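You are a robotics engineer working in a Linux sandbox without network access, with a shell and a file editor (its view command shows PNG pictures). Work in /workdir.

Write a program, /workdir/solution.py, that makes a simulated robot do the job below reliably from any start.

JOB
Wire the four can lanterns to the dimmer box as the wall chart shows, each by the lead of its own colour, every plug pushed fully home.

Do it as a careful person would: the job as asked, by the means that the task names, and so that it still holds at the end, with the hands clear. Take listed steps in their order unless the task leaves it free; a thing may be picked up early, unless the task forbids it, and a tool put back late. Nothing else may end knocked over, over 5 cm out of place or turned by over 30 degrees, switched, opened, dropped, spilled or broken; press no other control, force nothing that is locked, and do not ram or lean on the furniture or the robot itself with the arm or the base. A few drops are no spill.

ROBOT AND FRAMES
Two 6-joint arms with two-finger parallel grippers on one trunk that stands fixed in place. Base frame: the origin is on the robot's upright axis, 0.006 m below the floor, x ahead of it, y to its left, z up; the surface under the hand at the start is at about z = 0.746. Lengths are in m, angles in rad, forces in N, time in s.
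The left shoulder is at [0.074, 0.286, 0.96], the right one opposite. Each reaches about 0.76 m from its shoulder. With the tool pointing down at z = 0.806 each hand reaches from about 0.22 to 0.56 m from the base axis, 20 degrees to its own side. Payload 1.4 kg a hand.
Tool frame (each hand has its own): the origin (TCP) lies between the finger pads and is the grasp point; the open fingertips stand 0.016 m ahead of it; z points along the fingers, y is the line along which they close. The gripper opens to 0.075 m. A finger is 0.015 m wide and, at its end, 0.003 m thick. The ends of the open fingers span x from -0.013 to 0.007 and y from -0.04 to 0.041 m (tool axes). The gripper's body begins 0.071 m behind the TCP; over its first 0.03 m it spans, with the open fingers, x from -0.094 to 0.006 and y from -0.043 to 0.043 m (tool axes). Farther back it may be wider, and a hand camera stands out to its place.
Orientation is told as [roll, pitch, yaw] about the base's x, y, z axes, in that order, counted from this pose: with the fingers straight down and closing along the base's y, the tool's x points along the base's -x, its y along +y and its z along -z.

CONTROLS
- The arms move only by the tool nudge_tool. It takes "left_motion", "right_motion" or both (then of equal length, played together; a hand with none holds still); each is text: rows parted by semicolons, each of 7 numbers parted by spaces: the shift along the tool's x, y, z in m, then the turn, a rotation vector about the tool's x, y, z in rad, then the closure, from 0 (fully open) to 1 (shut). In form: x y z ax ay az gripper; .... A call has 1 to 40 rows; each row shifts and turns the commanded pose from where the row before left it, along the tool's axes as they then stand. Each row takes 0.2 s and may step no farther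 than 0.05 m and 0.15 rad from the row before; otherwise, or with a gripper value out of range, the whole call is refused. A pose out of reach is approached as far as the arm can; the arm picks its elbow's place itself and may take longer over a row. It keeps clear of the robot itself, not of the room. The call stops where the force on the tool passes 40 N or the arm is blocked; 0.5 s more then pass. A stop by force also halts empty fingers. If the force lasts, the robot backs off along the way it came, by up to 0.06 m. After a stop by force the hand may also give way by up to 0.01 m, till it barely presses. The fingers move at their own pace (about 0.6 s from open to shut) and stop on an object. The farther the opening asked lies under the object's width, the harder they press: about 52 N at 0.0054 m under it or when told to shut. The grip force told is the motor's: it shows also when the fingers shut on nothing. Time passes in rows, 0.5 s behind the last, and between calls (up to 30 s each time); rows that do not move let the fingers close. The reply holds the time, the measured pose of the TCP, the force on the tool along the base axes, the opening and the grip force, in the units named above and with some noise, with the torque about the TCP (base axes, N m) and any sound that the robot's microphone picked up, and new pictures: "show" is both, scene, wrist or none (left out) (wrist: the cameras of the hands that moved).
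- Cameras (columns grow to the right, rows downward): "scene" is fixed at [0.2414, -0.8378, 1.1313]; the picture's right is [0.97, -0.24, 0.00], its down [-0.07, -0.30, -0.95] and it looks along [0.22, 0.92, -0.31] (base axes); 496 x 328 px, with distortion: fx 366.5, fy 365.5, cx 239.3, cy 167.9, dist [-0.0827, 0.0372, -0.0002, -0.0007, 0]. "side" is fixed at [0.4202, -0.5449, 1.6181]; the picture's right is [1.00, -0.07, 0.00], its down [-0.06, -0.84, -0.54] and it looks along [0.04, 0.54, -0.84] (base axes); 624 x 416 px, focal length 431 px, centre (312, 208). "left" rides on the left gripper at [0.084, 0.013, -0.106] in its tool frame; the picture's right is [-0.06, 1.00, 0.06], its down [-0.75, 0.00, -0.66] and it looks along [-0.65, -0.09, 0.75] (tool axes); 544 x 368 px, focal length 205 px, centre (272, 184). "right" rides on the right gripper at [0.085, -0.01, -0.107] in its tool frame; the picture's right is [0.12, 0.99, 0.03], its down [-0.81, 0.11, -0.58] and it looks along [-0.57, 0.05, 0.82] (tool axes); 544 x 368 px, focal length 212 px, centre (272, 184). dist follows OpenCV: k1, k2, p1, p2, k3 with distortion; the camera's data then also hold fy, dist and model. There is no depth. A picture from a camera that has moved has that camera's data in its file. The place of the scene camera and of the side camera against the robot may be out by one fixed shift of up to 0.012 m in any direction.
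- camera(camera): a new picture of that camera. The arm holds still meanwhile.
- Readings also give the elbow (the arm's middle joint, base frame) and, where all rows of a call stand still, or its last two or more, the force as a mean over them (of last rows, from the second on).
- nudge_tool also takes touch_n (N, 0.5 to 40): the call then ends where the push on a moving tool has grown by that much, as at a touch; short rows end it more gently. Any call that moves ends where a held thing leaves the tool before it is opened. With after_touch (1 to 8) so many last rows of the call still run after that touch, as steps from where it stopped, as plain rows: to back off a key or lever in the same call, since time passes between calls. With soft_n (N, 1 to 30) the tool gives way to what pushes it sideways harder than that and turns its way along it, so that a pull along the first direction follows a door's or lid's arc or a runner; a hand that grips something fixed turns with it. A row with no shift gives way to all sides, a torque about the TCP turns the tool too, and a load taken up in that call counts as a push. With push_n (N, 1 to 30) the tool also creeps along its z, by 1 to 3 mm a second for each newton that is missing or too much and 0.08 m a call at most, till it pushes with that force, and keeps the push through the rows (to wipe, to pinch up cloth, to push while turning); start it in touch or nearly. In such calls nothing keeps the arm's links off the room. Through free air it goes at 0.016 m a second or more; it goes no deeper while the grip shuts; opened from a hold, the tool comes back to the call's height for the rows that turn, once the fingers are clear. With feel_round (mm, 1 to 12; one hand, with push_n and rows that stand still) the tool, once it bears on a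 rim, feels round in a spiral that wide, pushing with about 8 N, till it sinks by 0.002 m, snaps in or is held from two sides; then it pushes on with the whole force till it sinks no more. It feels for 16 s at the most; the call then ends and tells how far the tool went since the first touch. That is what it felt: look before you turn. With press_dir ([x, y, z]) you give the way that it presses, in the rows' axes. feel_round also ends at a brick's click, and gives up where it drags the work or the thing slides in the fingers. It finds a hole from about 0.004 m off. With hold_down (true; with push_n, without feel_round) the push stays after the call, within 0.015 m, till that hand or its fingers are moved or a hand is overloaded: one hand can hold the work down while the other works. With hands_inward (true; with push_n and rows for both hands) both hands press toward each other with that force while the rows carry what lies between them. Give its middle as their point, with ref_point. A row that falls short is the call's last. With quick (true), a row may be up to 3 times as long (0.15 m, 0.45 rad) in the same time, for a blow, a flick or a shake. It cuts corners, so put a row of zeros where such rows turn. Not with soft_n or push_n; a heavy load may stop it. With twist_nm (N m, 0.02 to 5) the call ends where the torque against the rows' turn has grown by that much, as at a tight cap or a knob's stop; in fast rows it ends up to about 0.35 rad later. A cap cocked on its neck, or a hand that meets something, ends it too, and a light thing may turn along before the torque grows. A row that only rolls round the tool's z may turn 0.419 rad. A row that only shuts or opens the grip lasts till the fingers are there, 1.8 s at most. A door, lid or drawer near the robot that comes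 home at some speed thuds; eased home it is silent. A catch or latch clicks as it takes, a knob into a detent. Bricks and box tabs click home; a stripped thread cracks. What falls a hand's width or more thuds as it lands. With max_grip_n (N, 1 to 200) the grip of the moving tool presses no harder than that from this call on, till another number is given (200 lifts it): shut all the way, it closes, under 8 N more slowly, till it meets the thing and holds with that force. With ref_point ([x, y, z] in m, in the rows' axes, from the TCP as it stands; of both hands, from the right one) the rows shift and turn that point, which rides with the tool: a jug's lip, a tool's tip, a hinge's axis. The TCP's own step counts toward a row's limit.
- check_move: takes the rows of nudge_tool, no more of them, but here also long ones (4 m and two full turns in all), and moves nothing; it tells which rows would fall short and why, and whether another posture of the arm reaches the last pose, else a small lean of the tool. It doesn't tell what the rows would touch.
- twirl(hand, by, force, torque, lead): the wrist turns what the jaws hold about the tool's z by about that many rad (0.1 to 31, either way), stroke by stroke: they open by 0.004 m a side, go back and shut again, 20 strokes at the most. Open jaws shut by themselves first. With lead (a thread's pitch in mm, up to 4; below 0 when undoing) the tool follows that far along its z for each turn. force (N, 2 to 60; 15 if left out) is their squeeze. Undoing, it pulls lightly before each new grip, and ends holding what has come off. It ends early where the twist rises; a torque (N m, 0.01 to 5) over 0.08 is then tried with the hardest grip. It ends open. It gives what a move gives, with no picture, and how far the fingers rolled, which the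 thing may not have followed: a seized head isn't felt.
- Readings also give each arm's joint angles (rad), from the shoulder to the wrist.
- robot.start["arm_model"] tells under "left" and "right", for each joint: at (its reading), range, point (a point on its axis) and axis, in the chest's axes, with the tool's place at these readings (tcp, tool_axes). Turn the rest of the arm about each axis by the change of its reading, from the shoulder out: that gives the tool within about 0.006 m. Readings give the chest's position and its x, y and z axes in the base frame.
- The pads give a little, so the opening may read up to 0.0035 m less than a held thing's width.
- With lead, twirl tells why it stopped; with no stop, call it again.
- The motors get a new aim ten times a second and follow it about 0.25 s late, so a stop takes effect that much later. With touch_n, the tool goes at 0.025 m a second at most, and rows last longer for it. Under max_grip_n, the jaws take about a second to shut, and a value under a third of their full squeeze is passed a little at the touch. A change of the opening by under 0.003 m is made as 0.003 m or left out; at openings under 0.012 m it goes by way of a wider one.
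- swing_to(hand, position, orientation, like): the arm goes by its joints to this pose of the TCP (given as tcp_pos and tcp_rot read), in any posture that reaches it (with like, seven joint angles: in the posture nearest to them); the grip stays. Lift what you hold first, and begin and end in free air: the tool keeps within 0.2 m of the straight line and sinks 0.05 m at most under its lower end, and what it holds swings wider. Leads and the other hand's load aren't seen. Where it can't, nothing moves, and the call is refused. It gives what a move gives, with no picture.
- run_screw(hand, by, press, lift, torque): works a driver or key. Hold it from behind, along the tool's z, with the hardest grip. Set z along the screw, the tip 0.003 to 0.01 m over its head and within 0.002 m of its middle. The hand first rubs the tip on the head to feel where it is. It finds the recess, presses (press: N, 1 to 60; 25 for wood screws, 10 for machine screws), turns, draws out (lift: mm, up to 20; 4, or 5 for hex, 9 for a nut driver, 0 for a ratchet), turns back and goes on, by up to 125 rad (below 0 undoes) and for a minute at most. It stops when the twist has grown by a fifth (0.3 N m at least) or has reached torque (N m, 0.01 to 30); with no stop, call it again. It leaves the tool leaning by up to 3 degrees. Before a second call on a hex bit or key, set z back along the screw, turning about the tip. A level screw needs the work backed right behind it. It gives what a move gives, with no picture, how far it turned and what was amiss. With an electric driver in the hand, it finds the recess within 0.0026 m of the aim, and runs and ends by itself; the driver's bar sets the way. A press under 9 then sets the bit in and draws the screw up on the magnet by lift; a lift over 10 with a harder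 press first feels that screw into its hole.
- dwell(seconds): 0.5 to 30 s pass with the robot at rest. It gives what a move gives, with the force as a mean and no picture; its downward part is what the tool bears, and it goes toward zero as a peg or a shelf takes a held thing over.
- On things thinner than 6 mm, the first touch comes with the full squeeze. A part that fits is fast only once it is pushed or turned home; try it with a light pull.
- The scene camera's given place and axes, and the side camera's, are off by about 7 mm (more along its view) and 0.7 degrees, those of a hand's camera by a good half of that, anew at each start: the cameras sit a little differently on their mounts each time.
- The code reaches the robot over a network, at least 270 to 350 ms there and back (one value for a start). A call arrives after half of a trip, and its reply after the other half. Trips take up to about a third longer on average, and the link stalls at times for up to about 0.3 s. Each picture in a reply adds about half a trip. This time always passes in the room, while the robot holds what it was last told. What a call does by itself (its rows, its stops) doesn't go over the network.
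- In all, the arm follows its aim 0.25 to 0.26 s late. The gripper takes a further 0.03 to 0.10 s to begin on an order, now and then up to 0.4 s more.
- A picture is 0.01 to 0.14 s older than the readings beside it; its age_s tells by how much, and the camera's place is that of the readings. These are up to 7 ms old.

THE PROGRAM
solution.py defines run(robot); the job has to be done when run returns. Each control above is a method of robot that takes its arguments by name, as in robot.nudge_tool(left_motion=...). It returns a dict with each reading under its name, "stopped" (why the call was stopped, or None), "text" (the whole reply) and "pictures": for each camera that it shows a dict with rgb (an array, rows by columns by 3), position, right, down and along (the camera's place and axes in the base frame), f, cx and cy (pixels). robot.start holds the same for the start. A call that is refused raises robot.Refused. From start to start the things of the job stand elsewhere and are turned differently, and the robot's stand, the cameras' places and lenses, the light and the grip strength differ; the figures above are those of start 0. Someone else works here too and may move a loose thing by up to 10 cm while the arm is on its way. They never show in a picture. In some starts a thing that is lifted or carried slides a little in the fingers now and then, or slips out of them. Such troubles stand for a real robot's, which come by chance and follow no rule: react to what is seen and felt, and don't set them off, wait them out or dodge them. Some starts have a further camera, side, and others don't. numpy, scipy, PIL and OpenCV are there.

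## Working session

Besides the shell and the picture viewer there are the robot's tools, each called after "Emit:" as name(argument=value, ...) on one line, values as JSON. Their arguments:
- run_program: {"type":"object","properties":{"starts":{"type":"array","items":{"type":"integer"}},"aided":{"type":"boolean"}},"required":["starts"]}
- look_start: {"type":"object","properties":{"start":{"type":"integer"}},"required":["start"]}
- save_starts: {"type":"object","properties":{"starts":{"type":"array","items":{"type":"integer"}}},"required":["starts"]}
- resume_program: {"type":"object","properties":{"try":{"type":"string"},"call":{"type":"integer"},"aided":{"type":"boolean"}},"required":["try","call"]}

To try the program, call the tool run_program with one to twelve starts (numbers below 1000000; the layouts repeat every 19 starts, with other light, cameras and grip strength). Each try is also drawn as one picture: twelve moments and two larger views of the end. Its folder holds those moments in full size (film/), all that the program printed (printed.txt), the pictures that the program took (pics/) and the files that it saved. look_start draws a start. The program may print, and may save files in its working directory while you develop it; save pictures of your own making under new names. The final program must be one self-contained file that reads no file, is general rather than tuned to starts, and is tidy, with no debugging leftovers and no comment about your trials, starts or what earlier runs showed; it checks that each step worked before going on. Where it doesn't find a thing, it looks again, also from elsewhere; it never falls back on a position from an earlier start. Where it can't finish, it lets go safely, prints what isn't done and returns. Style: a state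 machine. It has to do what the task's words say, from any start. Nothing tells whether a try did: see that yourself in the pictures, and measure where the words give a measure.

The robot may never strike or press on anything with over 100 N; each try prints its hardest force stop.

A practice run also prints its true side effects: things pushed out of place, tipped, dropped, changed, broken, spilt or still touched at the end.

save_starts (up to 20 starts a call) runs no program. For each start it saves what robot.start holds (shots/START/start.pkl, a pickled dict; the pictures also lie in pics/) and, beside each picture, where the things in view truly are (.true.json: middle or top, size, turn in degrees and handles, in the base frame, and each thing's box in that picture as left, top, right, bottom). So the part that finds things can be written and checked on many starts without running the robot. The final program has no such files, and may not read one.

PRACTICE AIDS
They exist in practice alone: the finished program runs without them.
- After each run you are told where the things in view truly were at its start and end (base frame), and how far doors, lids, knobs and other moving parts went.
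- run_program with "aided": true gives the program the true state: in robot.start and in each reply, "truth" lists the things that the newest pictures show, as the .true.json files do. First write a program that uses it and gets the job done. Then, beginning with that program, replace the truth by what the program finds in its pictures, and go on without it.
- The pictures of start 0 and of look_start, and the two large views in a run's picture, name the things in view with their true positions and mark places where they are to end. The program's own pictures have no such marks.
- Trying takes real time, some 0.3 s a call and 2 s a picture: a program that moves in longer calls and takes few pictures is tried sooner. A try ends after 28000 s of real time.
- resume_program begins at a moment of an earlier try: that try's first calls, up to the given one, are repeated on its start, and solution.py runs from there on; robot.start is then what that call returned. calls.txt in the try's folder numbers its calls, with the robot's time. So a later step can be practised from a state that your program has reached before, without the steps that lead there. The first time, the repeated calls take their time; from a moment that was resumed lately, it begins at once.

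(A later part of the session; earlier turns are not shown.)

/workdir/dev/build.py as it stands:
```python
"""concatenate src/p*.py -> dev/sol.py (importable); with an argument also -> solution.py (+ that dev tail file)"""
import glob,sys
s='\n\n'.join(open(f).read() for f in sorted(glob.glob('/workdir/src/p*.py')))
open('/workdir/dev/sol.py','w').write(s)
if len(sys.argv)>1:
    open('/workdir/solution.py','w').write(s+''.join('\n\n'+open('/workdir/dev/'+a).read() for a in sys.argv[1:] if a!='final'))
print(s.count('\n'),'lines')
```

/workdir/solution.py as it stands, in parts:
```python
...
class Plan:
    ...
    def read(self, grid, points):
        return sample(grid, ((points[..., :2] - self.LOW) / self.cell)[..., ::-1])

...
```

```bash
cd /workdir && cut -c1-200 runs/073_start1153/out.txt | grep -v "sway\|twist\|tip \[" | head -90; cd dev; ls ../runs/073_start1153/
```

```text
[624] t0 r0 choose
 => 624 left red plug [406  52] 177 -> ([410.0, 121.0], 156) cost 4.09 lean 0.50 hd 180 roll 0.0 open 0.021
[624] t0 r0 pick
    shut [629] [-0.7] w 0.0114
[630] t1780 r16 lay
    carry [633] lag [ 14.9 -20.7   9.8]
[634] t1789 r45 let_go
[637] t1794 r61 withdraw
[644] t1807 r68 look
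    update 6 ['green [-1.8  3.3] -9'] False
    gaps 6 yL 0.9 yB 0.1 bL 2.9 bB 3.1 rB 4.7 gL 3.0 gB 1.7
    shallow 6 ['rB 4.7 [-3.4 -6.6]']
    gaps 12 yL 0.3 yB 1.3 bL 1.0 bB 1.8 rB 2.1 gL 1.6 gB 0.7
[672] t1894 r146 choose
 => 672 left yellow lantern [548 114] 2 -> ([548.0, 144.0], 2) cost 0.94 lean 0.80 hd -30 roll 0.0 open 0.075
[672] t1894 r146 lift_lantern
    shut [677] [0.] w 0.0656
[679] t1910 r164 lay
    carry [680] lag [-3.5  4.4 -4.7]
[681] t1914 r178 let_go
[684] t1921 r184 look
    update 6 ['yellow [-16.7   6. ] -0'] False
    gaps 6 yL 0.2 yB -0.6 bL 2.8 bB 3.5 rB 3.3 gL 2.6 gB 4.7
    shallow 6 ['gB 4.7 [ 1.8 -6. ]']
    gaps 12 yL 0.1 yB 0.9 bL 1.0 bB 1.7 rB 1.7 gL 1.3 gB 0.9
[712] t2018 r279 choose
 => 712 left red plug [394  95] 156 -> ([240.0, 140.0], 108) cost 3.96 lean 0.50 hd 180 roll 0.0 open 0.021
[712] t2018 r280 pick
    shut [717] [3.9] w 0.0114
[718] t2032 r306 lay
    carry [722] lag [-0.3  0.4 -0. ]
[723] t2045 r345 let_go
[726] t2050 r353 withdraw
[737] t2072 r365 look
    gaps 6 yL 0.4 yB -4.1 bL 2.7 bB -2.1 rB -1.7 gL 2.3 gB -2.1
    update 12 ['box [ 6.  -2.3] 1'] True
    gaps 12 yL 0.2 yB 1.3 bL 1.2 bB 1.7 rB 2.1 gL 1.2 gB 0.9
[765] t2165 r454 choose
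 => 765 right red plug [234 140] 119 -> rL cost 0.45 lean 0.86 hd -0 roll 0.0 open 0.032
[765] t2165 r454 pick
    shut [770] [-0.1] w 0.0117
    held [772] -0.2 -1.1 w 0.0115
[772] t2180 r471 line_up
    carry [776] lag [-4.3 -2.3 -5.4]
    held [777] -0.6 0.0 w 0.0114
    held [779] -0.4 -0.6 w 0.0114
    held [781] -0.6 0.0 w 0.0114
    from [-5.8 -0.8  3.9]
[781] t2194 r504 find_face
[783] t2200 r517 find_hole
[785] t2211 r545 push_home
   ! 787 heard: snap
[788] t2226 r585 let_go
[791] t2232 r591 withdraw
[803] t2256 r605 look
    gaps 6 yL 0.9 yB -0.0 bL 2.6 bB 2.3 rB 4.0 gL 2.0 gB 2.7 rL 4.0
    gaps 12 yL 0.4 yB 1.4 bL 0.6 bB 1.8 rB 2.2 gL 1.3 gB 1.1 rL 1.8
[831] t2341 r680 choose
[831] t2341 r680 finish
All four lanterns are wired.
calls.txt
film
film.png
moves.pkl
out.txt
pics
printed.txt
snap_624.pkl
snap_644.pkl
snap_672.pkl
snap_684.pkl
snap_712.pkl
snap_737.pkl
snap_765.pkl
snap_772.pkl
snap_803.pkl
snap_831.pkl
solution.py
truth.pkl
```

```bash
cd /workdir && cat dev/lg.sh; for s in 1152 1156 1158 1334; do bash dev/lg.sh 072_start$s | grep -v '^    gaps.*[^f]$' | cut -c1-150; done; python3 dev/judge.py '072*' 2>&1 | cut -c1-220
```

```text
#!/bin/bash
# compact log
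for r in "$@"; do for d in /workdir/runs/$r; do echo "== $(basename $d)"
grep -v -E '\] t[0-9]+ r[0-9]+ (find_face|withdraw|pick|let_go|lay|recover|choose|find_hole|push_home|lift_lantern|line_up|look|survey|read_chart)|^    (held|twist|from|shut|sway 8|sway 24 2)|^    tip.*\] $|^The chart|^Not done|^  File|^ +[~^]|^    (try:|def |state =|r=f)|stops so far|\] t[0-9]+ r[0-9]+ (lower|back_off)|! [0-9]+ stopped' $d/out.txt | python3 -c "
import sys,re
for l in sys.stdin:
    l=l.rstrip()
    if l==globals().get('last'): continue
    last=l
    if l.startswith('    carry') and max(abs(float(x)) for x in l.split('lag [')[1][:-1].split())<7: continue
    if l.startswith('    gaps') and all(abs(float(x))<2 for x in l.split()[3::2]): continue
    if 'heard: snap' in l: print(' SNAP',end=''); continue
    l=l.replace(' hd -0','').replace(' hd 0','').replace(' roll 0.0 ',' ').replace(' open 0.032','').replace(' lean 0.78','').replace('.0,',',').replace('.0]',']')
    print('\n'+l[:170],end='')
print()"; done; done
== 072_start1152

 => 58 left yellow lantern [501  82] 9 -> ([501, 37], 9) cost 7.07 lean 0.80 hd -90 open 0.075
    update 6 ['yellow [-3.7  9.3] -1'] True
 => 84 right green plug [243 105] 75 -> gB cost 1.02 SNAP
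 => 132 right green plug [ 220 -341] -88 -> gL cost 0.59 lean 0.70 SNAP
 => 185 right yellow plug [422 194] 69 -> yL cost 2.26 SNAP
    update 6 ['yellow [11.3  2. ] 2'] True
 => 235 right red plug [ 330 -382] -49 -> rB cost 1.21 SNAP
 => 283 right green lantern [ 501 -276] 11 -> ([311, -376], -85) cost 2.61 lean 0.80 hd 15 open 0.075
LAY: the right arm stopped: stopped in row 7 (right hand): the held thing left the tool; the commanded pose is now the measured one
    update 6 ['green [-49.5  -1.9] -5'] False
 => 324 right green lantern [ 452 -277] 5 -> ([322, -377], 5) cost 2.41 lean 0.80 hd -60 open 0.075
    update 6 ['green [-9.9 12.7] -1'] False
 => 364 right green lantern [ 316 -374] 2 -> ([286, -374], 2) cost 2.01 lean 0.80 hd -75 open 0.075
 => 390 left red plug [304  44] 61 -> rL cost 1.50 lean 0.70 roll -0.25 open 0.034 skew [ 0.   0.  -0.2] SNAP
 => 445 right blue plug [ 352 -122] -133 -> ([460, -340], -82) cost 1.81 lean 0.50 hd 180
 => 489 right blue plug [ 464 -348] -80 -> bL cost 0.52 SNAP
 => 542 right yellow plug [ 387 -324] -146 -> ([460, -360], -79) cost 3.87 lean 0.35 hd 180
 => 580 right yellow plug [ 461 -359] -83 -> yB cost 2.69 SNAP
 => 632 right blue piece [ 433 -179] 123 -> ([500, -400], 105) cost 3.76 lean 0.20
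LAY: something holds the right hand back
 => 693 right blue plug [ 383 -206] 126 -> ([340, -60], 110) cost 1.42 lean 0.20 open 0.021
 => 729 right blue plug [355 -78] 112 -> bB cost -0.12 SNAP
[777] t1983 r2515 finish
All four lanterns are wired.
== 072_start1156

 => 58 right green lantern [ 509 -133] -6 -> ([524, -163], -6) cost 1.45 lean 0.80 hd -30 open 0.075
    update 6 ['green [-5.4  3. ] -0'] True
 => 84 right blue plug [450 -99] -74 -> bL cost 0.75 roll -0.25 open 0.034 skew [0.  0.  0.2] SNAP
    update 6 ['blue [5. 4.] -0'] True
 => 147 right blue plug [418  19] 99 -> bB cost 0.56 open 0.021 SNAP
 => 195 left green plug [ 280 -147] -100 -> gL cost 0.79 roll -0.25 SNAP
    update 6 ['green [ 8.  -1.9] 1'] True
 => 248 right green plug [280 228] 100 -> gB cost 0.25 SNAP
 => 296 right yellow plug [ 423 -226] -50 -> yB cost 1.05 lean 0.86 roll -0.25
    sway 24 1.5 [1.1 2.4 3.4]
    sway 24 1.5 [ 2.3  1.3 -0. ] SNAP
 => 349 left red plug [ 291 -219] -142 -> rB cost 1.49 open 0.034 skew [0.  0.  0.2]
PICK: the red plug is not held well
 => 404 left red plug [ 289 -220] -133 -> rB cost 1.55 open 0.034 skew [0.  0.  0.2] SNAP
 => 457 left red plug [385 228] 123 -> ([440, 380], 97) cost 2.84 lean 0.50 hd 180
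 => 498 left red plug [443 345] 89 -> rL cost 1.23 lean 0.70 SNAP
 => 551 left yellow piece [469 105] 108 -> ([380, 0], 64) cost 3.77 lean 0.50 hd 180 open 0.021
 => 588 left yellow plug [402  59] 47 -> yL cost -0.11 SNAP
[641] t1592 r2190 finish
All four lanterns are wired.
== 072_start1158

 => 58 right red lantern [675 -33] -0 -> ([455, 157], 0) cost 15.45 lean 1.00 hd 30 open 0.075
    update 6 ['red [-5.8 -2.9] 2'] True
 => 84 right green lantern [ 636 -158] 67 -> ([476, -378], -30) cost 4.59 lean 0.80 hd -45 open 0.075
 => 110 right dimmer box [ 507 -111] -11 -> ([577, -124], -11) cost -0.88 lean 0.88 open 0.075
[110] t299 r348 shove_box
    update 6 ['box [38.8 -9.9] 1'] False
 => 149 right red plug [ 300 -392] -86 -> rB cost 1.21 SNAP
 => 199 right blue plug [380 114] 142 -> bB cost 1.56 lean 0.70 open 0.021 skew [-0.3  0.   0. ] SNAP
 => 251 right green plug [329 168] 81 -> gB cost 1.86
    update 6 ['box [ 9.9 -4.8] -7'] True
    shallow 6 ['gB 4.0 [5.5 1. ]']
    shallow 12 ['gB 2.9 [4.1 1.7]']
 => 315 left green plug [513 -57] -13 -> gB cost 0.29 lean 0.86 open 0.022 skew [ 0.  -0.   0.1]
[315] t843 r1080 regrip SNAP
 => 349 right red plug [407   0] -34 -> ([300, 120], 77) cost 0.95 lean 0.50
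 => 387 right red plug [299 117] 60 -> rL cost 0.42 roll 0.25 SNAP
    update 6 ['red [24.  -3.3] 1', 'blue [-1.7  0.5] -8'] False
    update 12 ['blue [ 0.2 -0.8] 17'] False
 => 453 right yellow plug [ 417 -316] -111 -> yB cost 1.32 open 0.034 skew [0.  0.  0.4] SNAP
 => 501 left red lantern [477 156] 1 -> ([447, 156], 1) cost 2.05 lean 0.80 hd -75 open 0.075
 => 527 right blue plug [ 369 -342] -92 -> bL cost 0.30 roll -0.25 SNAP
 => 580 right green plug [ 240 -271] -124 -> ([340, -340], -67) cost 1.67 lean 0.10 hd 180
 => 619 right green plug [ 342 -340] -70 -> gL cost 0.44 SNAP
    update 6 ['blue [-0.6  1.2] -6'] True
 => 667 left yellow plug [539 101] 74 -> ([520, 300], 110) cost 3.08 hd 180
LAY: something holds the left hand back
    update 6 ['blue [-0.   0.2] 7'] False
 => 723 left yellow plug [505 270] 86 -> ([520, 400], 87) cost 3.12 lean 0.50 hd 180
LAY: something holds the left hand back
    update 6 ['box [-13.6  30.3] -32'] False
 => 780 left yellow plug [508 356] 85 -> yL cost 0.44 open 0.034 skew [0.  0.  0.2] SNAP
[834] t2122 r2621 finish
All four lanterns are wired.
== 072_start1334

 => 58 right yellow lantern [689 -69] -6 -> ([674, 31], -6) cost 3.16 lean 1.15 hd 60 open 0.075
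    carry [66] lag [ 3.8  7.8 12.8]
 => 84 right dimmer box [ 534 -103] -9 -> ([598, -113], -9) cost -0.88 lean 0.88 open 0.075
[84] t220 r267 shove_box
    update 6 ['box [39.7 -7.5] 0'] False
 => 122 right dimmer box [ 573 -110] -9 -> ([621, -118], -9) cost -0.88 lean 0.88 open 0.075
[122] t336 r385 shove_box
    update 6 ['box [22.8 -3.3] 0'] False
 => 162 right green plug [340 207] 65 -> gB cost 1.13 SNAP
 => 212 right green plug [ 409 -232] -77 -> gL cost 0.35 SNAP
 => 263 right yellow plug [ 455 -415] -93 -> yB cost 0.99 SNAP
 => 314 right blue plug [447 209] 97 -> bB cost 1.29 lean 0.86
PICK: the right arm does not reach that far
 => 366 left red plug [502 135] 91 -> rL cost 1.32 lean 0.70 open 0.034 skew [ 0.   0.  -0.2] SNAP
 => 421 left red plug [ 333 -166] -104 -> rB cost 0.72 SNAP
 => 470 right blue plug [ 520 -236] -83 -> bL cost 1.25 open 0.021 skew [0.3 0.  0. ] SNAP
 => 523 right blue plug [448 -21] 84 -> bB cost 0.46 open 0.021 SNAP
 => 571 left yellow plug [530  31] 108 -> ([340, 140], 169) cost 2.14 lean 0.50 hd 180
 => 609 right yellow plug [345 154] 139 -> yL cost 0.65 lean 0.86 roll 0.25 open 0.034 skew [ 0.   0.  -0.2] SNAP
    update 6 ['yellow [ 4.7 -0.1] 5'] True
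[661] t1667 r2182 finish
All four lanterns are wired.
150  bL 0.3/0.4 bB -0.0/1.3 yL -0.1/0.2 yB -0.4/0.5 rB 0.2/1.1 gB 0.4/1.1 gL -0.1/0.3 rL 1.2/0.2 ['red 57/-28']
151  bB 0.8/1.5 yL 0.6/0.4 bL -0.3/-0.3 gB -0.4/0.7 rL 0.9/1.0 rB -0.2/1.1 yB 0.1/1.1 gL 0.3/0.8 ['yellow 29/25']
152  gB 0.3/0.1 gL 0.7/0.5 yL 1.2/1.9 rB 0.8/0.1 rL 0.6/2.2 bL 0.7/1.0 yB -0.1/0.2 bB 0.3/0.3 ['green 241/-8', 'yellow 39/1']
153  yL 0.2/0.4 yB -0.7/1.7 bL 0.2/0.8 bB -0.6/1.6 rB 0.4/2.6 gL 0.5/1.0 gB 0.2/0.9 []
154  gB 0.6/0.4 gL 0.2/0.2 bB 0.9/0.1 yB 0.3/0.3 bL 0.5/1.7 yL 0.7/2.2 rB 0.7/0.4 rL 0.8/1.9 []
155  yL -0.7/0.2 yB 1.1/0.6 rB 0.1/1.1 bB 1.1/1.3 rL 1.1/1.0 bL -0.1/1.0 gL 0.3/1.2 gB 0.2/0.9 ['blue 32/-2']
156  bL 0.9/0.4 bB -0.1/0.6 gL 0.5/0.9 gB -0.6/0.6 yB 0.6/0.7 rB 0.5/0.8 rL 0.9/2.6 yL 0.5/0.5 ['green 40/-1']
157  gL 0.4/0.3 gB -0.2/0.7 yL 0.1/0.7 bB -0.8/0.6 rB 0.2/0.9 rL 0.2/0.8 yB -0.4/0.4 bL 0.7/1.2 ['green 75/50']
158  rB 0.1/3.3 bB -0.3/2.6 gB 0.4/0.4 rL 1.2/2.4 yB -0.0/2.1 bL 0.1/2.4 gL 0.8/1.7 yL 0.6/2.3 ['red 298/2', 'green 272/-94', 'dimmer 38/-38']
334  gB -0.2/0.9 gL 0.5/-0.2 yB -0.6/1.2 rL 0.7/1.4 rB -0.0/1.4 bL 0.4/0.7 bB -0.8/1.3 yL 0.7/1.5 ['dimmer 68/-1', 'yellow 105/1']
335  yL 0.7/1.1 yB 0.6/0.6 gB -0.4/1.4 bL 1.0/1.0 bB 0.6/1.7 gL -0.1/0.0 rB -0.4/2.0 rL -0.1/-0.2 ['yellow 58/-1', 'blue 38/-3', 'red 130/-49', 'green 43/49']
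336  bB 0.2/1.1 yL 0.6/0.4 yB -0.1/0.5 bL 0.4/1.3 rL 0.1/1.5 gB 0.3/0.2 gL 0.4/0.6 rB 0.0/3.8 ['red 35/21', 'green 121/-71']
```

```bash
cd /workdir && python3 dev/build.py final && awk 'length>120' solution.py | wc -l && cat > dev/lint.py <<'E'
import ast,re,collections
s=open('/workdir/solution.py').read(); t=ast.parse(s)
words=collections.Counter(re.findall(r'[A-Za-z_][A-Za-z_0-9]*',re.sub(r'""".*?"""|#.*?\n','',s,flags=re.S)))
for n in ast.walk(t):
    names=[]
    if isinstance(n,(ast.FunctionDef,ast.ClassDef)): names=[n.name]
    elif isinstance(n,ast.Name) and isinstance(n.ctx,ast.Store): names=[n.id]
    elif isinstance(n,ast.Attribute) and isinstance(n.ctx,ast.Store): names=[n.attr]
    elif isinstance(n,ast.alias): names=[n.asname or n.name]
    for x in names:
        if words[x]<2 and not words[x.upper()]: print('unused',x)
for f in ast.walk(t):
    if isinstance(f,ast.FunctionDef):
        st={n.id for n in ast.walk(f) if isinstance(n,ast.Name) and isinstance(n.ctx,ast.Store)}|{a.arg for a in f.args.args}
        ld={n.id for n in ast.walk(f) if isinstance(n,ast.Name) and isinstance(n.ctx,ast.Load)}
        if st-ld-{'_','self'}: print(f.name,st-ld-{'_','self'})
print([w for w in ('truth','open(','pickle','start0') if w in re.sub(r'""".*?"""|#.*?\n','',s,flags=re.S)])
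E
python3 dev/lint.py; rm -rf src_074; cp -r src src_074; cp solution.py final_074.py
```

```text
2342 lines
0
chart_votes {'row'}
[]
```

```bash
cd /workdir && grep -n -A32 "^def chart_votes" solution.py
```

```text
416:def chart_votes(view, table):
417-    """For each colour's lead on the wall chart, how like each digit the large figure in its row is."""
418-    up, across = np.mgrid[table + 0.55:table + 0.05:-0.001, 0.5:-0.5:-0.001]
419-    pixels = view.project(np.stack([np.full(up.shape, 0.76), across, up], -1))
420-    grey = sample(view.grey, pixels)
421-    clear = sample(~view.robot_mask(), pixels) > 0.99
422-    ink = (grey < 0.62 * ndimage.grey_closing(grey, 21)) & (sample(view.coloured, pixels) < 0.5)
423-    _, labels, boxes, _ = cv2.connectedComponentsWithStats((ink | ~clear).astype(np.uint8))
424-    middles, heights = boxes[:, :2] + (boxes[:, 2:4] - 1) / 2, boxes[:, 3]
425-    u, v = np.meshgrid(np.linspace(-0.4, 0.4, 17), np.linspace(-0.5, 0.5, 21))
426-    prints = [ndimage.gaussian_filter(np.float32(1 - digit_print(number, u * 1.2, -v, serifs=False)), 1)
427-              for number in STROKES]
428-    votes = np.zeros((len(COLOURS), len(STROKES)))
429-    for row, colour in zip(votes, COLOURS):
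430-        icons = widen(sample(view.masks[colour], pixels) > 0.3, 6).astype(np.uint8)
431-        _, parts, sizes, _ = cv2.connectedComponentsWithStats(icons)
432-        for part in np.flatnonzero((sizes[:, 2] > 2.2 * sizes[:, 3]) & (abs(sizes[:, 2] - 100) < 45)):
433-            left, span = sizes[part, 0], sizes[part, 2]
434-            aside = middles[:, 1] - np.polyval(np.polyfit(*np.nonzero(parts == part)[::-1], 1), middles[:, 0])
435-            for label in np.flatnonzero((abs(aside) < 0.45 * heights) & (abs(heights / span - 0.55) < 0.17)
436-                                        & (abs((middles[:, 0] - left) / span - 2.3) < 0.7)):
437-                figure = sample(labels == label, middles[label] + np.dstack([u, v]) * heights[label])
438-                figure = ndimage.gaussian_filter(figure, 1)
439-                row += [max(0, cv2.matchTemplate(figure, one, cv2.TM_CCOEFF_NORMED)[0, 0] - 0.5) for one in prints]
440-    return votes
441-
442-
443-# ---------------------------------------------------------------- the things on the table
444-
445-ANYWHERE, NEARBY, UNMOVED = (0.02, 0.2), (0.004, 0.04), (0.0007, 0.007)  # how far a thing may be shifted and turned
446-MARK_NOISE, EDGE_NOISE = 0.3, 0.6  # in pixels
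447-
448-
```

Emit:
run_program(starts=[1527,1528,1529,1530,1531,1532,1533,1534,1535,1536,1537,1538])

```text
start 1527: the program ran to its end; ended at 1460 s after 598 calls; force stops 0; side effects: none; picture: runs/074_start1527/film.png
truly, at the start (base frame, m): green lead middle [0.294, 0.12, 0.739]; green plug middle [0.317, 0.327, 0.742], turned -77.0 degrees; green plug middle [0.277, -0.075, 0.742], turned -62.0 degrees; red lead middle [0.388, -0.156, 0.74]; red plug middle [0.355, 0.068, 0.742], turned -86.0 degrees; red plug middle [0.413, -0.381, 0.742], turned -151.0 degrees; blue lead middle [0.348, 0.001, 0.739]; blue plug middle [0.386, 0.179, 0.742], turned -114.0 degrees; blue plug middle [0.359, -0.208, 0.742], turned -155.0 degrees; yellow lead middle [0.414, -0.076, 0.739]; yellow plug middle [0.435, 0.152, 0.742], turned -104.0 degrees; yellow plug middle [0.395, -0.304, 0.742], turned -117.0 degrees; dimmer box middle [0.532, -0.037, 0.773], turned -104.0 degrees; blue can lantern middle [0.546, -0.255, 0.817], turned -53.0 degrees; yellow can lantern middle [0.564, 0.135, 0.817], turned -100.0 degrees; green can lantern middle [0.642, -0.128, 0.817], turned -104.0 degrees
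truly, at the end (base frame, m): green lead middle [0.379, -0.106, 0.752]; green plug middle [0.49, 0.03, 0.773], turned -43.0 degrees; green plug middle [0.405, -0.316, 0.773], turned 136.0 degrees; red lead middle [0.425, 0.088, 0.759]; red plug middle [0.524, 0.222, 0.773], turned -45.0 degrees; red plug middle [0.48, -0.005, 0.773], turned 75.0 degrees; blue lead middle [0.438, -0.13, 0.756]; blue plug middle [0.471, -0.038, 0.773], turned -60.0 degrees; blue plug middle [0.504, -0.288, 0.773], turned 139.0 degrees; yellow lead middle [0.403, 0.057, 0.754]; yellow plug middle [0.512, 0.145, 0.773], turned 76.0 degrees; yellow plug middle [0.462, -0.071, 0.773], turned 113.0 degrees; green can lantern middle [0.431, -0.362, 0.817], turned -151.0 degrees; blue can lantern middle [0.546, -0.255, 0.817], turned -52.0 degrees; red can lantern middle [0.561, 0.26, 0.817], turned -44.0 degrees; yellow can lantern middle [0.564, 0.135, 0.817], turned -101.0 degrees
The chart shows these outlets: {'red': 2, 'yellow': 4, 'green': 1, 'blue': 3}
All four lanterns are wired.

start 1528: the program ran to its end; ended at 1365 s after 540 calls; force stops 0; side effects: none; picture: runs/074_start1528/film.png
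truly, at the start (base frame, m): green lead middle [0.262, 0.014, 0.735]; green plug middle [0.357, 0.199, 0.739], turned -120.0 degrees; green plug middle [0.295, -0.195, 0.739], turned -53.0 degrees; red lead middle [0.408, -0.096, 0.735]; red plug middle [0.389, 0.121, 0.739], turned 60.0 degrees; red plug middle [0.468, -0.302, 0.739], turned 11.0 degrees; blue lead middle [0.371, -0.038, 0.737]; blue plug middle [0.388, 0.17, 0.739], turned -39.0 degrees; blue plug middle [0.352, -0.251, 0.739], turned 110.0 degrees; yellow lead middle [0.462, -0.119, 0.735]; yellow plug middle [0.425, 0.107, 0.739], turned -100.0 degrees; yellow plug middle [0.499, -0.345, 0.739], turned -98.0 degrees; red can lantern middle [0.445, 0.248, 0.814], turned -94.0 degrees; dimmer box middle [0.555, -0.049, 0.77], turned -41.0 degrees; green can lantern middle [0.608, -0.221, 0.814], turned -86.0 degrees; blue can lantern middle [0.589, -0.358, 0.814], turned -43.0 degrees
truly, at the end (base frame, m): green lead middle [0.438, -0.138, 0.749]; green plug middle [0.476, -0.057, 0.77], turned -13.0 degrees; green plug middle [0.569, -0.222, 0.77], turned 176.0 degrees; red lead middle [0.427, 0.033, 0.75]; red plug middle [0.427, 0.233, 0.77], turned 106.0 degrees; red plug middle [0.503, -0.081, 0.77], turned 150.0 degrees; blue lead middle [0.472, -0.257, 0.749]; blue plug middle [0.529, -0.104, 0.77], turned 8.0 degrees; blue plug middle [0.558, -0.393, 0.77], turned 172.0 degrees; yellow lead middle [0.469, -0.035, 0.745]; yellow plug middle [0.515, 0.122, 0.77], turned 64.0 degrees; yellow plug middle [0.555, -0.127, 0.77], turned 122.0 degrees; red can lantern middle [0.476, 0.252, 0.814], turned -69.0 degrees; blue can lantern middle [0.595, -0.354, 0.814], turned -43.0 degrees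; green can lantern middle [0.622, -0.22, 0.814], turned -87.0 degrees
The chart shows these outlets: {'red': 2, 'yellow': 4, 'green': 1, 'blue': 3}
All four lanterns are wired.

start 1529: the program ran to its end; ended at 1253 s after 497 calls; force stops 0; side effects: none; picture: runs/074_start1529/film.png
truly, at the start (base frame, m): green lead middle [0.397, 0.18, 0.739]; green plug middle [0.349, 0.398, 0.743], turned -66.0 degrees; green plug middle [0.489, -0.016, 0.743], turned -105.0 degrees; red lead middle [0.37, -0.127, 0.74]; red plug middle [0.291, 0.089, 0.743], turned -49.0 degrees; red plug middle [0.435, -0.347, 0.743], turned 136.0 degrees; blue lead middle [0.318, 0.064, 0.74]; blue plug middle [0.277, 0.279, 0.743], turned -72.0 degrees; blue plug middle [0.272, -0.154, 0.743], turned -136.0 degrees; yellow lead middle [0.372, -0.021, 0.741]; yellow plug middle [0.419, 0.182, 0.743], turned -151.0 degrees; yellow plug middle [0.361, -0.243, 0.743], turned -91.0 degrees; red can lantern middle [0.458, 0.257, 0.82], turned -53.0 degrees; green can lantern middle [0.538, -0.156, 0.82], turned -96.0 degrees; yellow can lantern middle [0.581, 0.171, 0.82], turned -110.0 degrees; dimmer box middle [0.571, 0.003, 0.775], turned -98.0 degrees
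truly, at the end (base frame, m): green lead middle [0.393, -0.02, 0.752]; green plug middle [0.518, 0.066, 0.775], turned -30.0 degrees; green plug middle [0.483, -0.15, 0.775], turned 143.0 degrees; red lead middle [0.363, 0.116, 0.754]; red plug middle [0.421, 0.258, 0.775], turned 119.0 degrees; red plug middle [0.513, 0.03, 0.775], turned 144.0 degrees; blue lead middle [0.424, -0.154, 0.757]; blue plug middle [0.508, -0.006, 0.775], turned -35.0 degrees; blue plug middle [0.523, -0.3, 0.774], turned 167.0 degrees; yellow lead middle [0.412, 0.085, 0.752]; yellow plug middle [0.529, 0.189, 0.775], turned 69.0 degrees; yellow plug middle [0.503, -0.041, 0.775], turned 147.0 degrees; red can lantern middle [0.464, 0.292, 0.82], turned -52.0 degrees; blue can lantern middle [0.577, -0.292, 0.82], turned -81.0 degrees; green can lantern middle [0.538, -0.156, 0.82], turned -96.0 degrees; yellow can lantern middle [0.58, 0.171, 0.82], turned -110.0 degrees
The chart shows these outlets: {'red': 2, 'yellow': 4, 'green': 1, 'blue': 3}
All four lanterns are wired.

start 1530: the program ran to its end; ended at 1402 s after 565 calls; force stops 0; side effects: none; picture: runs/074_start1530/film.png
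truly, at the start (base frame, m): green lead middle [0.382, 0.155, 0.738]; green plug middle [0.484, 0.36, 0.741], turned 91.0 degrees; green plug middle [0.315, -0.054, 0.741], turned -82.0 degrees; red lead middle [0.366, 0.067, 0.74]; red plug middle [0.398, 0.277, 0.742], turned -55.0 degrees; red plug middle [0.36, -0.155, 0.741], turned -1.0 degrees; blue lead middle [0.465, 0.063, 0.74]; blue plug middle [0.496, 0.283, 0.741], turned -91.0 degrees; blue plug middle [0.465, -0.148, 0.741], turned -35.0 degrees; yellow lead middle [0.424, -0.079, 0.739]; yellow plug middle [0.444, 0.144, 0.741], turned -117.0 degrees; yellow plug middle [0.404, -0.299, 0.741], turned -61.0 degrees; yellow can lantern middle [0.571, 0.164, 0.821], turned -102.0 degrees; dimmer box middle [0.552, 0.002, 0.775], turned -94.0 degrees; blue can lantern middle [0.602, -0.245, 0.821], turned -47.0 degrees; red can lantern middle [0.64, 0.27, 0.821], turned -24.0 degrees
truly, at the end (base frame, m): green lead middle [0.47, -0.039, 0.761]; green plug middle [0.494, 0.063, 0.774], turned -16.0 degrees; green plug middle [0.652, -0.084, 0.774], turned -80.0 degrees; red lead middle [0.426, 0.145, 0.749]; red plug middle [0.559, 0.271, 0.776], turned -55.0 degrees; red plug middle [0.491, 0.026, 0.774], turned 165.0 degrees; blue lead middle [0.473, -0.171, 0.748]; blue plug middle [0.488, -0.011, 0.774], turned 32.0 degrees; blue plug middle [0.579, -0.308, 0.774], turned -116.0 degrees; yellow lead middle [0.431, 0.036, 0.75]; yellow plug middle [0.516, 0.176, 0.774], turned -18.0 degrees; yellow plug middle [0.485, -0.049, 0.775], turned 85.0 degrees; red can lantern middle [0.603, 0.307, 0.821], turned -52.0 degrees; blue can lantern middle [0.622, -0.271, 0.821], turned -49.0 degrees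; yellow can lantern middle [0.571, 0.165, 0.821], turned -102.0 degrees
The chart shows these outlets: {'red': 2, 'yellow': 4, 'green': 1, 'blue': 3}
All four lanterns are wired.

start 1531: the program ran to its end; ended at 1463 s after 582 calls; force stops 0; side effects: none; picture: runs/074_start1531/film.png
truly, at the start (base frame, m): green lead middle [0.288, 0.159, 0.748]; green plug middle [0.405, 0.346, 0.751], turned -137.0 degrees; green plug middle [0.22, -0.054, 0.751], turned -100.0 degrees; red lead middle [0.313, -0.053, 0.748]; red plug middle [0.359, 0.173, 0.751], turned -40.0 degrees; red plug middle [0.268, -0.279, 0.751], turned -55.0 degrees; blue lead middle [0.398, 0.051, 0.748]; blue plug middle [0.448, 0.271, 0.751], turned -100.0 degrees; blue plug middle [0.388, -0.155, 0.751], turned -102.0 degrees; yellow lead middle [0.43, -0.126, 0.748]; yellow plug middle [0.435, 0.104, 0.751], turned -112.0 degrees; yellow plug middle [0.425, -0.356, 0.751], turned -105.0 degrees; green can lantern middle [0.503, -0.148, 0.83], turned -99.0 degrees; dimmer box middle [0.517, 0.018, 0.784], turned -96.0 degrees; blue can lantern middle [0.501, -0.278, 0.83], turned -46.0 degrees; red can lantern middle [0.504, 0.323, 0.83], turned -117.0 degrees
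truly, at the end (base frame, m): green lead middle [0.367, -0.022, 0.762]; green plug middle [0.462, 0.081, 0.784], turned -42.0 degrees; green plug middle [0.488, -0.146, 0.783], turned 120.0 degrees; red lead middle [0.372, 0.21, 0.76]; red plug middle [0.455, 0.349, 0.784], turned -37.0 degrees; red plug middle [0.458, 0.044, 0.784], turned 148.0 degrees; blue lead middle [0.395, -0.167, 0.76]; blue plug middle [0.453, 0.007, 0.784], turned -10.0 degrees; blue plug middle [0.46, -0.318, 0.784], turned 122.0 degrees; yellow lead middle [0.411, 0.095, 0.758]; yellow plug middle [0.532, 0.216, 0.784], turned -93.0 degrees; yellow plug middle [0.449, -0.029, 0.784], turned 55.0 degrees; red can lantern middle [0.505, 0.323, 0.83], turned -117.0 degrees; blue can lantern middle [0.501, -0.279, 0.83], turned -46.0 degrees; yellow can lantern middle [0.587, 0.205, 0.83], turned -101.0 degrees; green can lantern middle [0.544, -0.154, 0.83], turned -99.0 degrees
The chart shows these outlets: {'red': 2, 'yellow': 4, 'green': 1, 'blue': 3}
All four lanterns are wired.

start 1532: the program ran to its end; ended at 3315 s after 1314 calls; force stops 0; side effects: none; picture: runs/074_start1532/film.png
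truly, at the start (base frame, m): green lead middle [0.221, -0.106, 0.744]; green plug middle [0.24, 0.112, 0.747], turned -99.0 degrees; green plug middle [0.23, -0.319, 0.747], turned -72.0 degrees; red lead middle [0.27, -0.166, 0.744]; red plug middle [0.304, 0.051, 0.747], turned -72.0 degrees; red plug middle [0.342, -0.373, 0.747], turned -70.0 degrees; blue lead middle [0.393, 0.09, 0.744]; blue plug middle [0.364, 0.299, 0.747], turned -67.0 degrees; blue plug middle [0.354, -0.112, 0.747], turned -75.0 degrees; yellow lead middle [0.417, -0.011, 0.745]; yellow plug middle [0.417, 0.206, 0.748], turned -111.0 degrees; yellow plug middle [0.395, -0.223, 0.747], turned -151.0 degrees; green can lantern middle [0.508, -0.263, 0.827], turned -78.0 degrees; yellow can lantern middle [0.497, 0.096, 0.827], turned -79.0 degrees; dimmer box middle [0.558, -0.101, 0.781], turned -51.0 degrees; blue can lantern middle [0.672, -0.299, 0.827], turned -85.0 degrees
truly, at the end (base frame, m): green lead middle [0.375, -0.163, 0.771]; green plug middle [0.473, -0.095, 0.78], turned -2.0 degrees; green plug middle [0.413, -0.216, 0.78], turned 87.0 degrees; red lead middle [0.454, 0.011, 0.759]; red plug middle [0.587, 0.133, 0.781], turned -41.0 degrees; red plug middle [0.497, -0.124, 0.78], turned 169.0 degrees; blue lead middle [0.386, -0.136, 0.774]; blue plug middle [0.52, -0.153, 0.781], turned 121.0 degrees; blue plug middle [0.38, -0.196, 0.772], turned -76.0 degrees; yellow lead middle [0.405, -0.104, 0.755]; yellow plug middle [0.437, 0.042, 0.781], turned -71.0 degrees; yellow plug middle [0.544, -0.183, 0.781], turned 161.0 degrees; green can lantern middle [0.445, -0.265, 0.827], turned -146.0 degrees; blue can lantern middle [0.622, -0.315, 0.827], turned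 -61.0 degrees
The chart shows these outlets: {'red': 2, 'yellow': 4, 'green': 1, 'blue': 3}
PICK: the blue plug is not held well
LAY: something holds the right hand back
PICK: the left arm does not reach that far
LINE_UP: the green lantern has been moved
PICK: the blue piece is not in the hand
LAY: something holds the right hand back
PICK: the blue plug is not in the hand
Not done: the blue lead is not home in the lantern.

start 1533: the program ran to its end; ended at 1643 s after 601 calls; force stops 0; side effects: none; picture: runs/074_start1533/film.png
truly, at the start (base frame, m): green lead middle [0.335, 0.11, 0.746]; green plug middle [0.367, 0.317, 0.748], turned -12.0 degrees; green plug middle [0.31, -0.085, 0.748], turned -101.0 degrees; red lead middle [0.379, -0.015, 0.745]; red plug middle [0.309, 0.186, 0.748], turned -33.0 degrees; red plug middle [0.328, -0.225, 0.748], turned -99.0 degrees; blue lead middle [0.396, -0.034, 0.746]; blue plug middle [0.404, 0.187, 0.748], turned -143.0 degrees; blue plug middle [0.433, -0.246, 0.748], turned -51.0 degrees; yellow lead middle [0.399, -0.135, 0.744]; yellow plug middle [0.436, 0.092, 0.748], turned -142.0 degrees; yellow plug middle [0.363, -0.363, 0.748], turned -105.0 degrees; yellow can lantern middle [0.555, 0.117, 0.829], turned -89.0 degrees; green can lantern middle [0.51, -0.187, 0.829], turned -116.0 degrees; red can lantern middle [0.509, 0.296, 0.829], turned -33.0 degrees; blue can lantern middle [0.528, -0.387, 0.829], turned -121.0 degrees
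truly, at the end (base frame, m): green lead middle [0.455, -0.009, 0.757]; green plug middle [0.59, 0.017, 0.782], turned 70.0 degrees; green plug middle [0.459, -0.162, 0.782], turned 88.0 degrees; red lead middle [0.44, 0.071, 0.762]; red plug middle [0.478, 0.248, 0.782], turned -22.0 degrees; red plug middle [0.576, -0.018, 0.781], turned 131.0 degrees; blue lead middle [0.44, -0.171, 0.757]; blue plug middle [0.563, -0.054, 0.782], turned -39.0 degrees; blue plug middle [0.478, -0.358, 0.782], turned 75.0 degrees; yellow lead middle [0.421, -0.012, 0.757]; yellow plug middle [0.498, 0.114, 0.781], turned -5.0 degrees; yellow plug middle [0.549, -0.089, 0.782], turned 143.0 degrees; blue can lantern middle [0.527, -0.387, 0.829], turned -121.0 degrees; red can lantern middle [0.509, 0.296, 0.829], turned -33.0 degrees; green can lantern middle [0.51, -0.187, 0.829], turned -116.0 degrees; yellow can lantern middle [0.555, 0.116, 0.829], turned -88.0 degrees
The chart shows these outlets: {'red': 2, 'yellow': 4, 'green': 1, 'blue': 3}
All four lanterns are wired.

start 1534: the program ran to its end; ended at 1148 s after 469 calls; force stops 0; side effects: none; picture: runs/074_start1534/film.png
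truly, at the start (base frame, m): green lead middle [0.239, -0.019, 0.744]; green plug middle [0.257, 0.198, 0.748], turned -139.0 degrees; green plug middle [0.288, -0.228, 0.748], turned -46.0 degrees; red lead middle [0.377, -0.225, 0.744]; red plug middle [0.423, -0.001, 0.748], turned -98.0 degrees; red plug middle [0.311, -0.441, 0.748], turned -74.0 degrees; blue lead middle [0.371, -0.035, 0.744]; blue plug middle [0.321, 0.174, 0.748], turned -101.0 degrees; blue plug middle [0.34, -0.247, 0.748], turned -136.0 degrees; yellow lead middle [0.407, -0.13, 0.744]; yellow plug middle [0.419, 0.1, 0.748], turned -77.0 degrees; yellow plug middle [0.396, -0.36, 0.748], turned 108.0 degrees; red can lantern middle [0.474, 0.215, 0.828], turned -74.0 degrees; yellow can lantern middle [0.551, 0.1, 0.828], turned -98.0 degrees; dimmer box middle [0.543, -0.083, 0.781], turned -48.0 degrees; green can lantern middle [0.552, -0.281, 0.828], turned -120.0 degrees
truly, at the end (base frame, m): green lead middle [0.391, -0.143, 0.76]; green plug middle [0.458, -0.084, 0.781], turned 11.0 degrees; green plug middle [0.502, -0.253, 0.781], turned 98.0 degrees; red lead middle [0.393, 0.002, 0.766]; red plug middle [0.418, 0.2, 0.781], turned -128.0 degrees; red plug middle [0.483, -0.112, 0.781], turned 142.0 degrees; blue lead middle [0.419, -0.227, 0.762]; blue plug middle [0.509, -0.14, 0.781], turned 132.0 degrees; blue plug middle [0.484, -0.39, 0.781], turned 110.0 degrees; yellow lead middle [0.441, -0.06, 0.764]; yellow plug middle [0.494, 0.109, 0.781], turned 76.0 degrees; yellow plug middle [0.535, -0.168, 0.781], turned 131.0 degrees; blue can lantern middle [0.539, -0.405, 0.828], turned -105.0 degrees; red can lantern middle [0.473, 0.215, 0.828], turned -75.0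 degrees; green can lantern middle [0.552, -0.281, 0.828], turned -120.0 degrees
The chart shows these outlets: {'red': 2, 'yellow': 4, 'green': 1, 'blue': 3}
All four lanterns are wired.

start 1535: the program ran to its end; ended at 1728 s after 693 calls; force stops 0; side effects: none; picture: runs/074_start1535/film.png
truly, at the start (base frame, m): green lead middle [0.23, 0.078, 0.733]; green plug middle [0.217, 0.263, 0.736], turned 19.0 degrees; green plug middle [0.248, -0.118, 0.736], turned -106.0 degrees; red lead middle [0.311, -0.035, 0.734]; red plug middle [0.311, 0.193, 0.736], turned 144.0 degrees; red plug middle [0.324, -0.258, 0.736], turned 136.0 degrees; blue lead middle [0.341, -0.033, 0.735]; blue plug middle [0.397, 0.173, 0.736], turned -97.0 degrees; blue plug middle [0.254, -0.214, 0.737], turned -166.0 degrees; yellow lead middle [0.367, -0.043, 0.733]; yellow plug middle [0.426, 0.15, 0.736], turned -77.0 degrees; yellow plug middle [0.418, -0.259, 0.736], turned -62.0 degrees; dimmer box middle [0.497, -0.057, 0.768], turned -99.0 degrees; green can lantern middle [0.52, -0.229, 0.813], turned -99.0 degrees; blue can lantern middle [0.43, -0.351, 0.813], turned -90.0 degrees; yellow can lantern middle [0.552, 0.093, 0.813], turned -111.0 degrees
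truly, at the end (base frame, m): green lead middle [0.335, -0.067, 0.746]; green plug middle [0.445, 0.003, 0.768], turned -55.0 degrees; green plug middle [0.443, -0.189, 0.768], turned 96.0 degrees; red lead middle [0.37, 0.091, 0.749]; red plug middle [0.48, 0.242, 0.768], turned 93.0 degrees; red plug middle [0.439, -0.032, 0.768], turned 170.0 degrees; blue lead middle [0.333, -0.202, 0.744]; blue plug middle [0.434, -0.068, 0.768], turned -67.0 degrees; blue plug middle [0.404, -0.365, 0.768], turned -96.0 degrees; yellow lead middle [0.363, 0.035, 0.744]; yellow plug middle [0.501, 0.113, 0.768], turned -30.0 degrees; yellow plug middle [0.429, -0.104, 0.768], turned 126.0 degrees; blue can lantern middle [0.459, -0.367, 0.813], turned -92.0 degrees; green can lantern middle [0.489, -0.219, 0.813], turned -124.0 degrees; red can lantern middle [0.535, 0.247, 0.813], turned -86.0 degrees
The chart shows these outlets: {'red': 2, 'yellow': 4, 'green': 1, 'blue': 3}
PICK: the right arm stopped: it could not go that far
PICK: the right arm stopped: it could not go that far
All four lanterns are wired.

start 1536: the program ran to its end; ended at 1572 s after 616 calls; force stops 0; side effects: none; picture: runs/074_start1536/film.png
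truly, at the start (base frame, m): green lead middle [0.301, 0.067, 0.747]; green plug middle [0.27, 0.281, 0.751], turned -40.0 degrees; green plug middle [0.286, -0.139, 0.751], turned -151.0 degrees; red lead middle [0.386, -0.017, 0.747]; red plug middle [0.388, 0.208, 0.751], turned -63.0 degrees; red plug middle [0.3, -0.211, 0.751], turned -89.0 degrees; blue lead middle [0.428, 0.122, 0.749]; blue plug middle [0.439, 0.33, 0.751], turned -17.0 degrees; blue plug middle [0.457, -0.085, 0.752], turned -68.0 degrees; yellow lead middle [0.433, -0.034, 0.749]; yellow plug middle [0.44, 0.148, 0.751], turned 137.0 degrees; yellow plug middle [0.433, -0.209, 0.751], turned -65.0 degrees; green can lantern middle [0.515, -0.117, 0.832], turned -94.0 degrees; dimmer box middle [0.58, 0.043, 0.785], turned -62.0 degrees; yellow can lantern middle [0.534, 0.203, 0.832], turned -95.0 degrees
truly, at the end (base frame, m): green lead middle [0.413, 0.011, 0.762]; green plug middle [0.498, 0.063, 0.785], turned -33.0 degrees; green plug middle [0.466, -0.145, 0.785], turned 126.0 degrees; red lead middle [0.45, 0.191, 0.779]; red plug middle [0.51, 0.376, 0.784], turned -14.0 degrees; red plug middle [0.515, 0.03, 0.785], turned -63.0 degrees; blue lead middle [0.51, -0.165, 0.757]; blue plug middle [0.534, -0.004, 0.784], turned 2.0 degrees; blue plug middle [0.647, -0.22, 0.785], turned 151.0 degrees; yellow lead middle [0.432, 0.049, 0.761]; yellow plug middle [0.477, 0.208, 0.784], turned 81.0 degrees; yellow plug middle [0.552, -0.037, 0.785], turned 119.0 degrees; red can lantern middle [0.566, 0.367, 0.832], turned -99.0 degrees; green can lantern middle [0.523, -0.151, 0.832], turned -95.0 degrees; yellow can lantern middle [0.534, 0.203, 0.832], turned -95.0 degrees
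The chart shows these outlets: {'red': 2, 'yellow': 4, 'green': 1, 'blue': 3}
PICK: the red plug is not held well
All four lanterns are wired.

start 1537: the program ran to its end; ended at 1274 s after 506 calls; force stops 0; side effects: none; picture: runs/074_start1537/film.png
truly, at the start (base frame, m): green lead middle [0.23, -0.043, 0.743]; green plug middle [0.293, 0.13, 0.746], turned -86.0 degrees; green plug middle [0.309, -0.226, 0.746], turned -108.0 degrees; red lead middle [0.371, -0.185, 0.743]; red plug middle [0.392, 0.042, 0.746], turned -68.0 degrees; red plug middle [0.401, -0.392, 0.746], turned -93.0 degrees; blue lead middle [0.362, -0.056, 0.743]; blue plug middle [0.312, 0.16, 0.746], turned -127.0 degrees; blue plug middle [0.327, -0.275, 0.746], turned -79.0 degrees; yellow lead middle [0.421, -0.189, 0.743]; yellow plug middle [0.449, 0.032, 0.746], turned -58.0 degrees; yellow plug middle [0.465, -0.409, 0.746], turned 11.0 degrees; green can lantern middle [0.524, -0.225, 0.821], turned -148.0 degrees; yellow can lantern middle [0.553, 0.084, 0.821], turned -85.0 degrees; dimmer box middle [0.576, -0.082, 0.778], turned -57.0 degrees; blue can lantern middle [0.609, -0.365, 0.821], turned -140.0 degrees
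truly, at the end (base frame, m): green lead middle [0.438, -0.123, 0.76]; green plug middle [0.498, -0.07, 0.778], turned -15.0 degrees; green plug middle [0.55, -0.232, 0.778], turned 81.0 degrees; red lead middle [0.466, 0.038, 0.767]; red plug middle [0.549, 0.213, 0.778], turned -118.0 degrees; red plug middle [0.517, -0.099, 0.777], turned 169.0 degrees; blue lead middle [0.488, -0.166, 0.77]; blue plug middle [0.537, -0.129, 0.778], turned 125.0 degrees; blue plug middle [0.574, -0.324, 0.777], turned 40.0 degrees; yellow lead middle [0.437, -0.075, 0.755]; yellow plug middle [0.5, 0.08, 0.777], turned -46.0 degrees; yellow plug middle [0.556, -0.158, 0.778], turned 125.0 degrees; blue can lantern middle [0.608, -0.365, 0.821], turned -139.0 degrees; green can lantern middle [0.602, -0.241, 0.821], turned -100.0 degrees; red can lantern middle [0.602, 0.205, 0.821], turned -99.0 degrees
The chart shows these outlets: {'red': 2, 'yellow': 4, 'green': 1, 'blue': 3}
All four lanterns are wired.

start 1538: the program ran to its end; ended at 1579 s after 625 calls; force stops 0; side effects: none; picture: runs/074_start1538/film.png
truly, at the start (base frame, m): green lead middle [0.297, -0.048, 0.734]; green plug middle [0.327, 0.172, 0.737], turned -35.0 degrees; green plug middle [0.247, -0.247, 0.737], turned 163.0 degrees; red lead middle [0.311, -0.172, 0.734]; red plug middle [0.397, -0.015, 0.737], turned 154.0 degrees; red plug middle [0.304, -0.391, 0.737], turned -28.0 degrees; blue lead middle [0.401, -0.072, 0.734]; blue plug middle [0.377, 0.119, 0.737], turned -120.0 degrees; blue plug middle [0.396, -0.279, 0.737], turned -26.0 degrees; yellow lead middle [0.48, -0.096, 0.734]; yellow plug middle [0.539, 0.118, 0.737], turned -119.0 degrees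; yellow plug middle [0.419, -0.313, 0.737], turned -52.0 degrees; dimmer box middle [0.51, -0.106, 0.77], turned -100.0 degrees; yellow can lantern middle [0.569, 0.04, 0.812], turned -98.0 degrees; blue can lantern middle [0.542, -0.278, 0.812], turned -74.0 degrees
truly, at the end (base frame, m): green lead middle [0.39, -0.167, 0.751]; green plug middle [0.518, -0.05, 0.768], turned 54.0 degrees; green plug middle [0.432, -0.351, 0.768], turned 119.0 degrees; red lead middle [0.367, 0.017, 0.746]; red plug middle [0.402, 0.162, 0.768], turned -11.0 degrees; red plug middle [0.509, -0.084, 0.768], turned 144.0 degrees; blue lead middle [0.393, -0.19, 0.746]; blue plug middle [0.5, -0.117, 0.768], turned -25.0 degrees; blue plug middle [0.491, -0.29, 0.769], turned 104.0 degrees; yellow lead middle [0.4, -0.024, 0.745]; yellow plug middle [0.52, 0.047, 0.768], turned -33.0 degrees; yellow plug middle [0.491, -0.152, 0.768], turned 149.0 degrees; green can lantern middle [0.479, -0.377, 0.812], turned -119.0 degrees; blue can lantern middle [0.542, -0.277, 0.812], turned -75.0 degrees; red can lantern middle [0.455, 0.162, 0.812], turned -91.0 degrees
The chart shows these outlets: {'red': 2, 'yellow': 4, 'green': 1, 'blue': 3}
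PICK: the fingers do not get astride the green plug
All four lanterns are wired.
```

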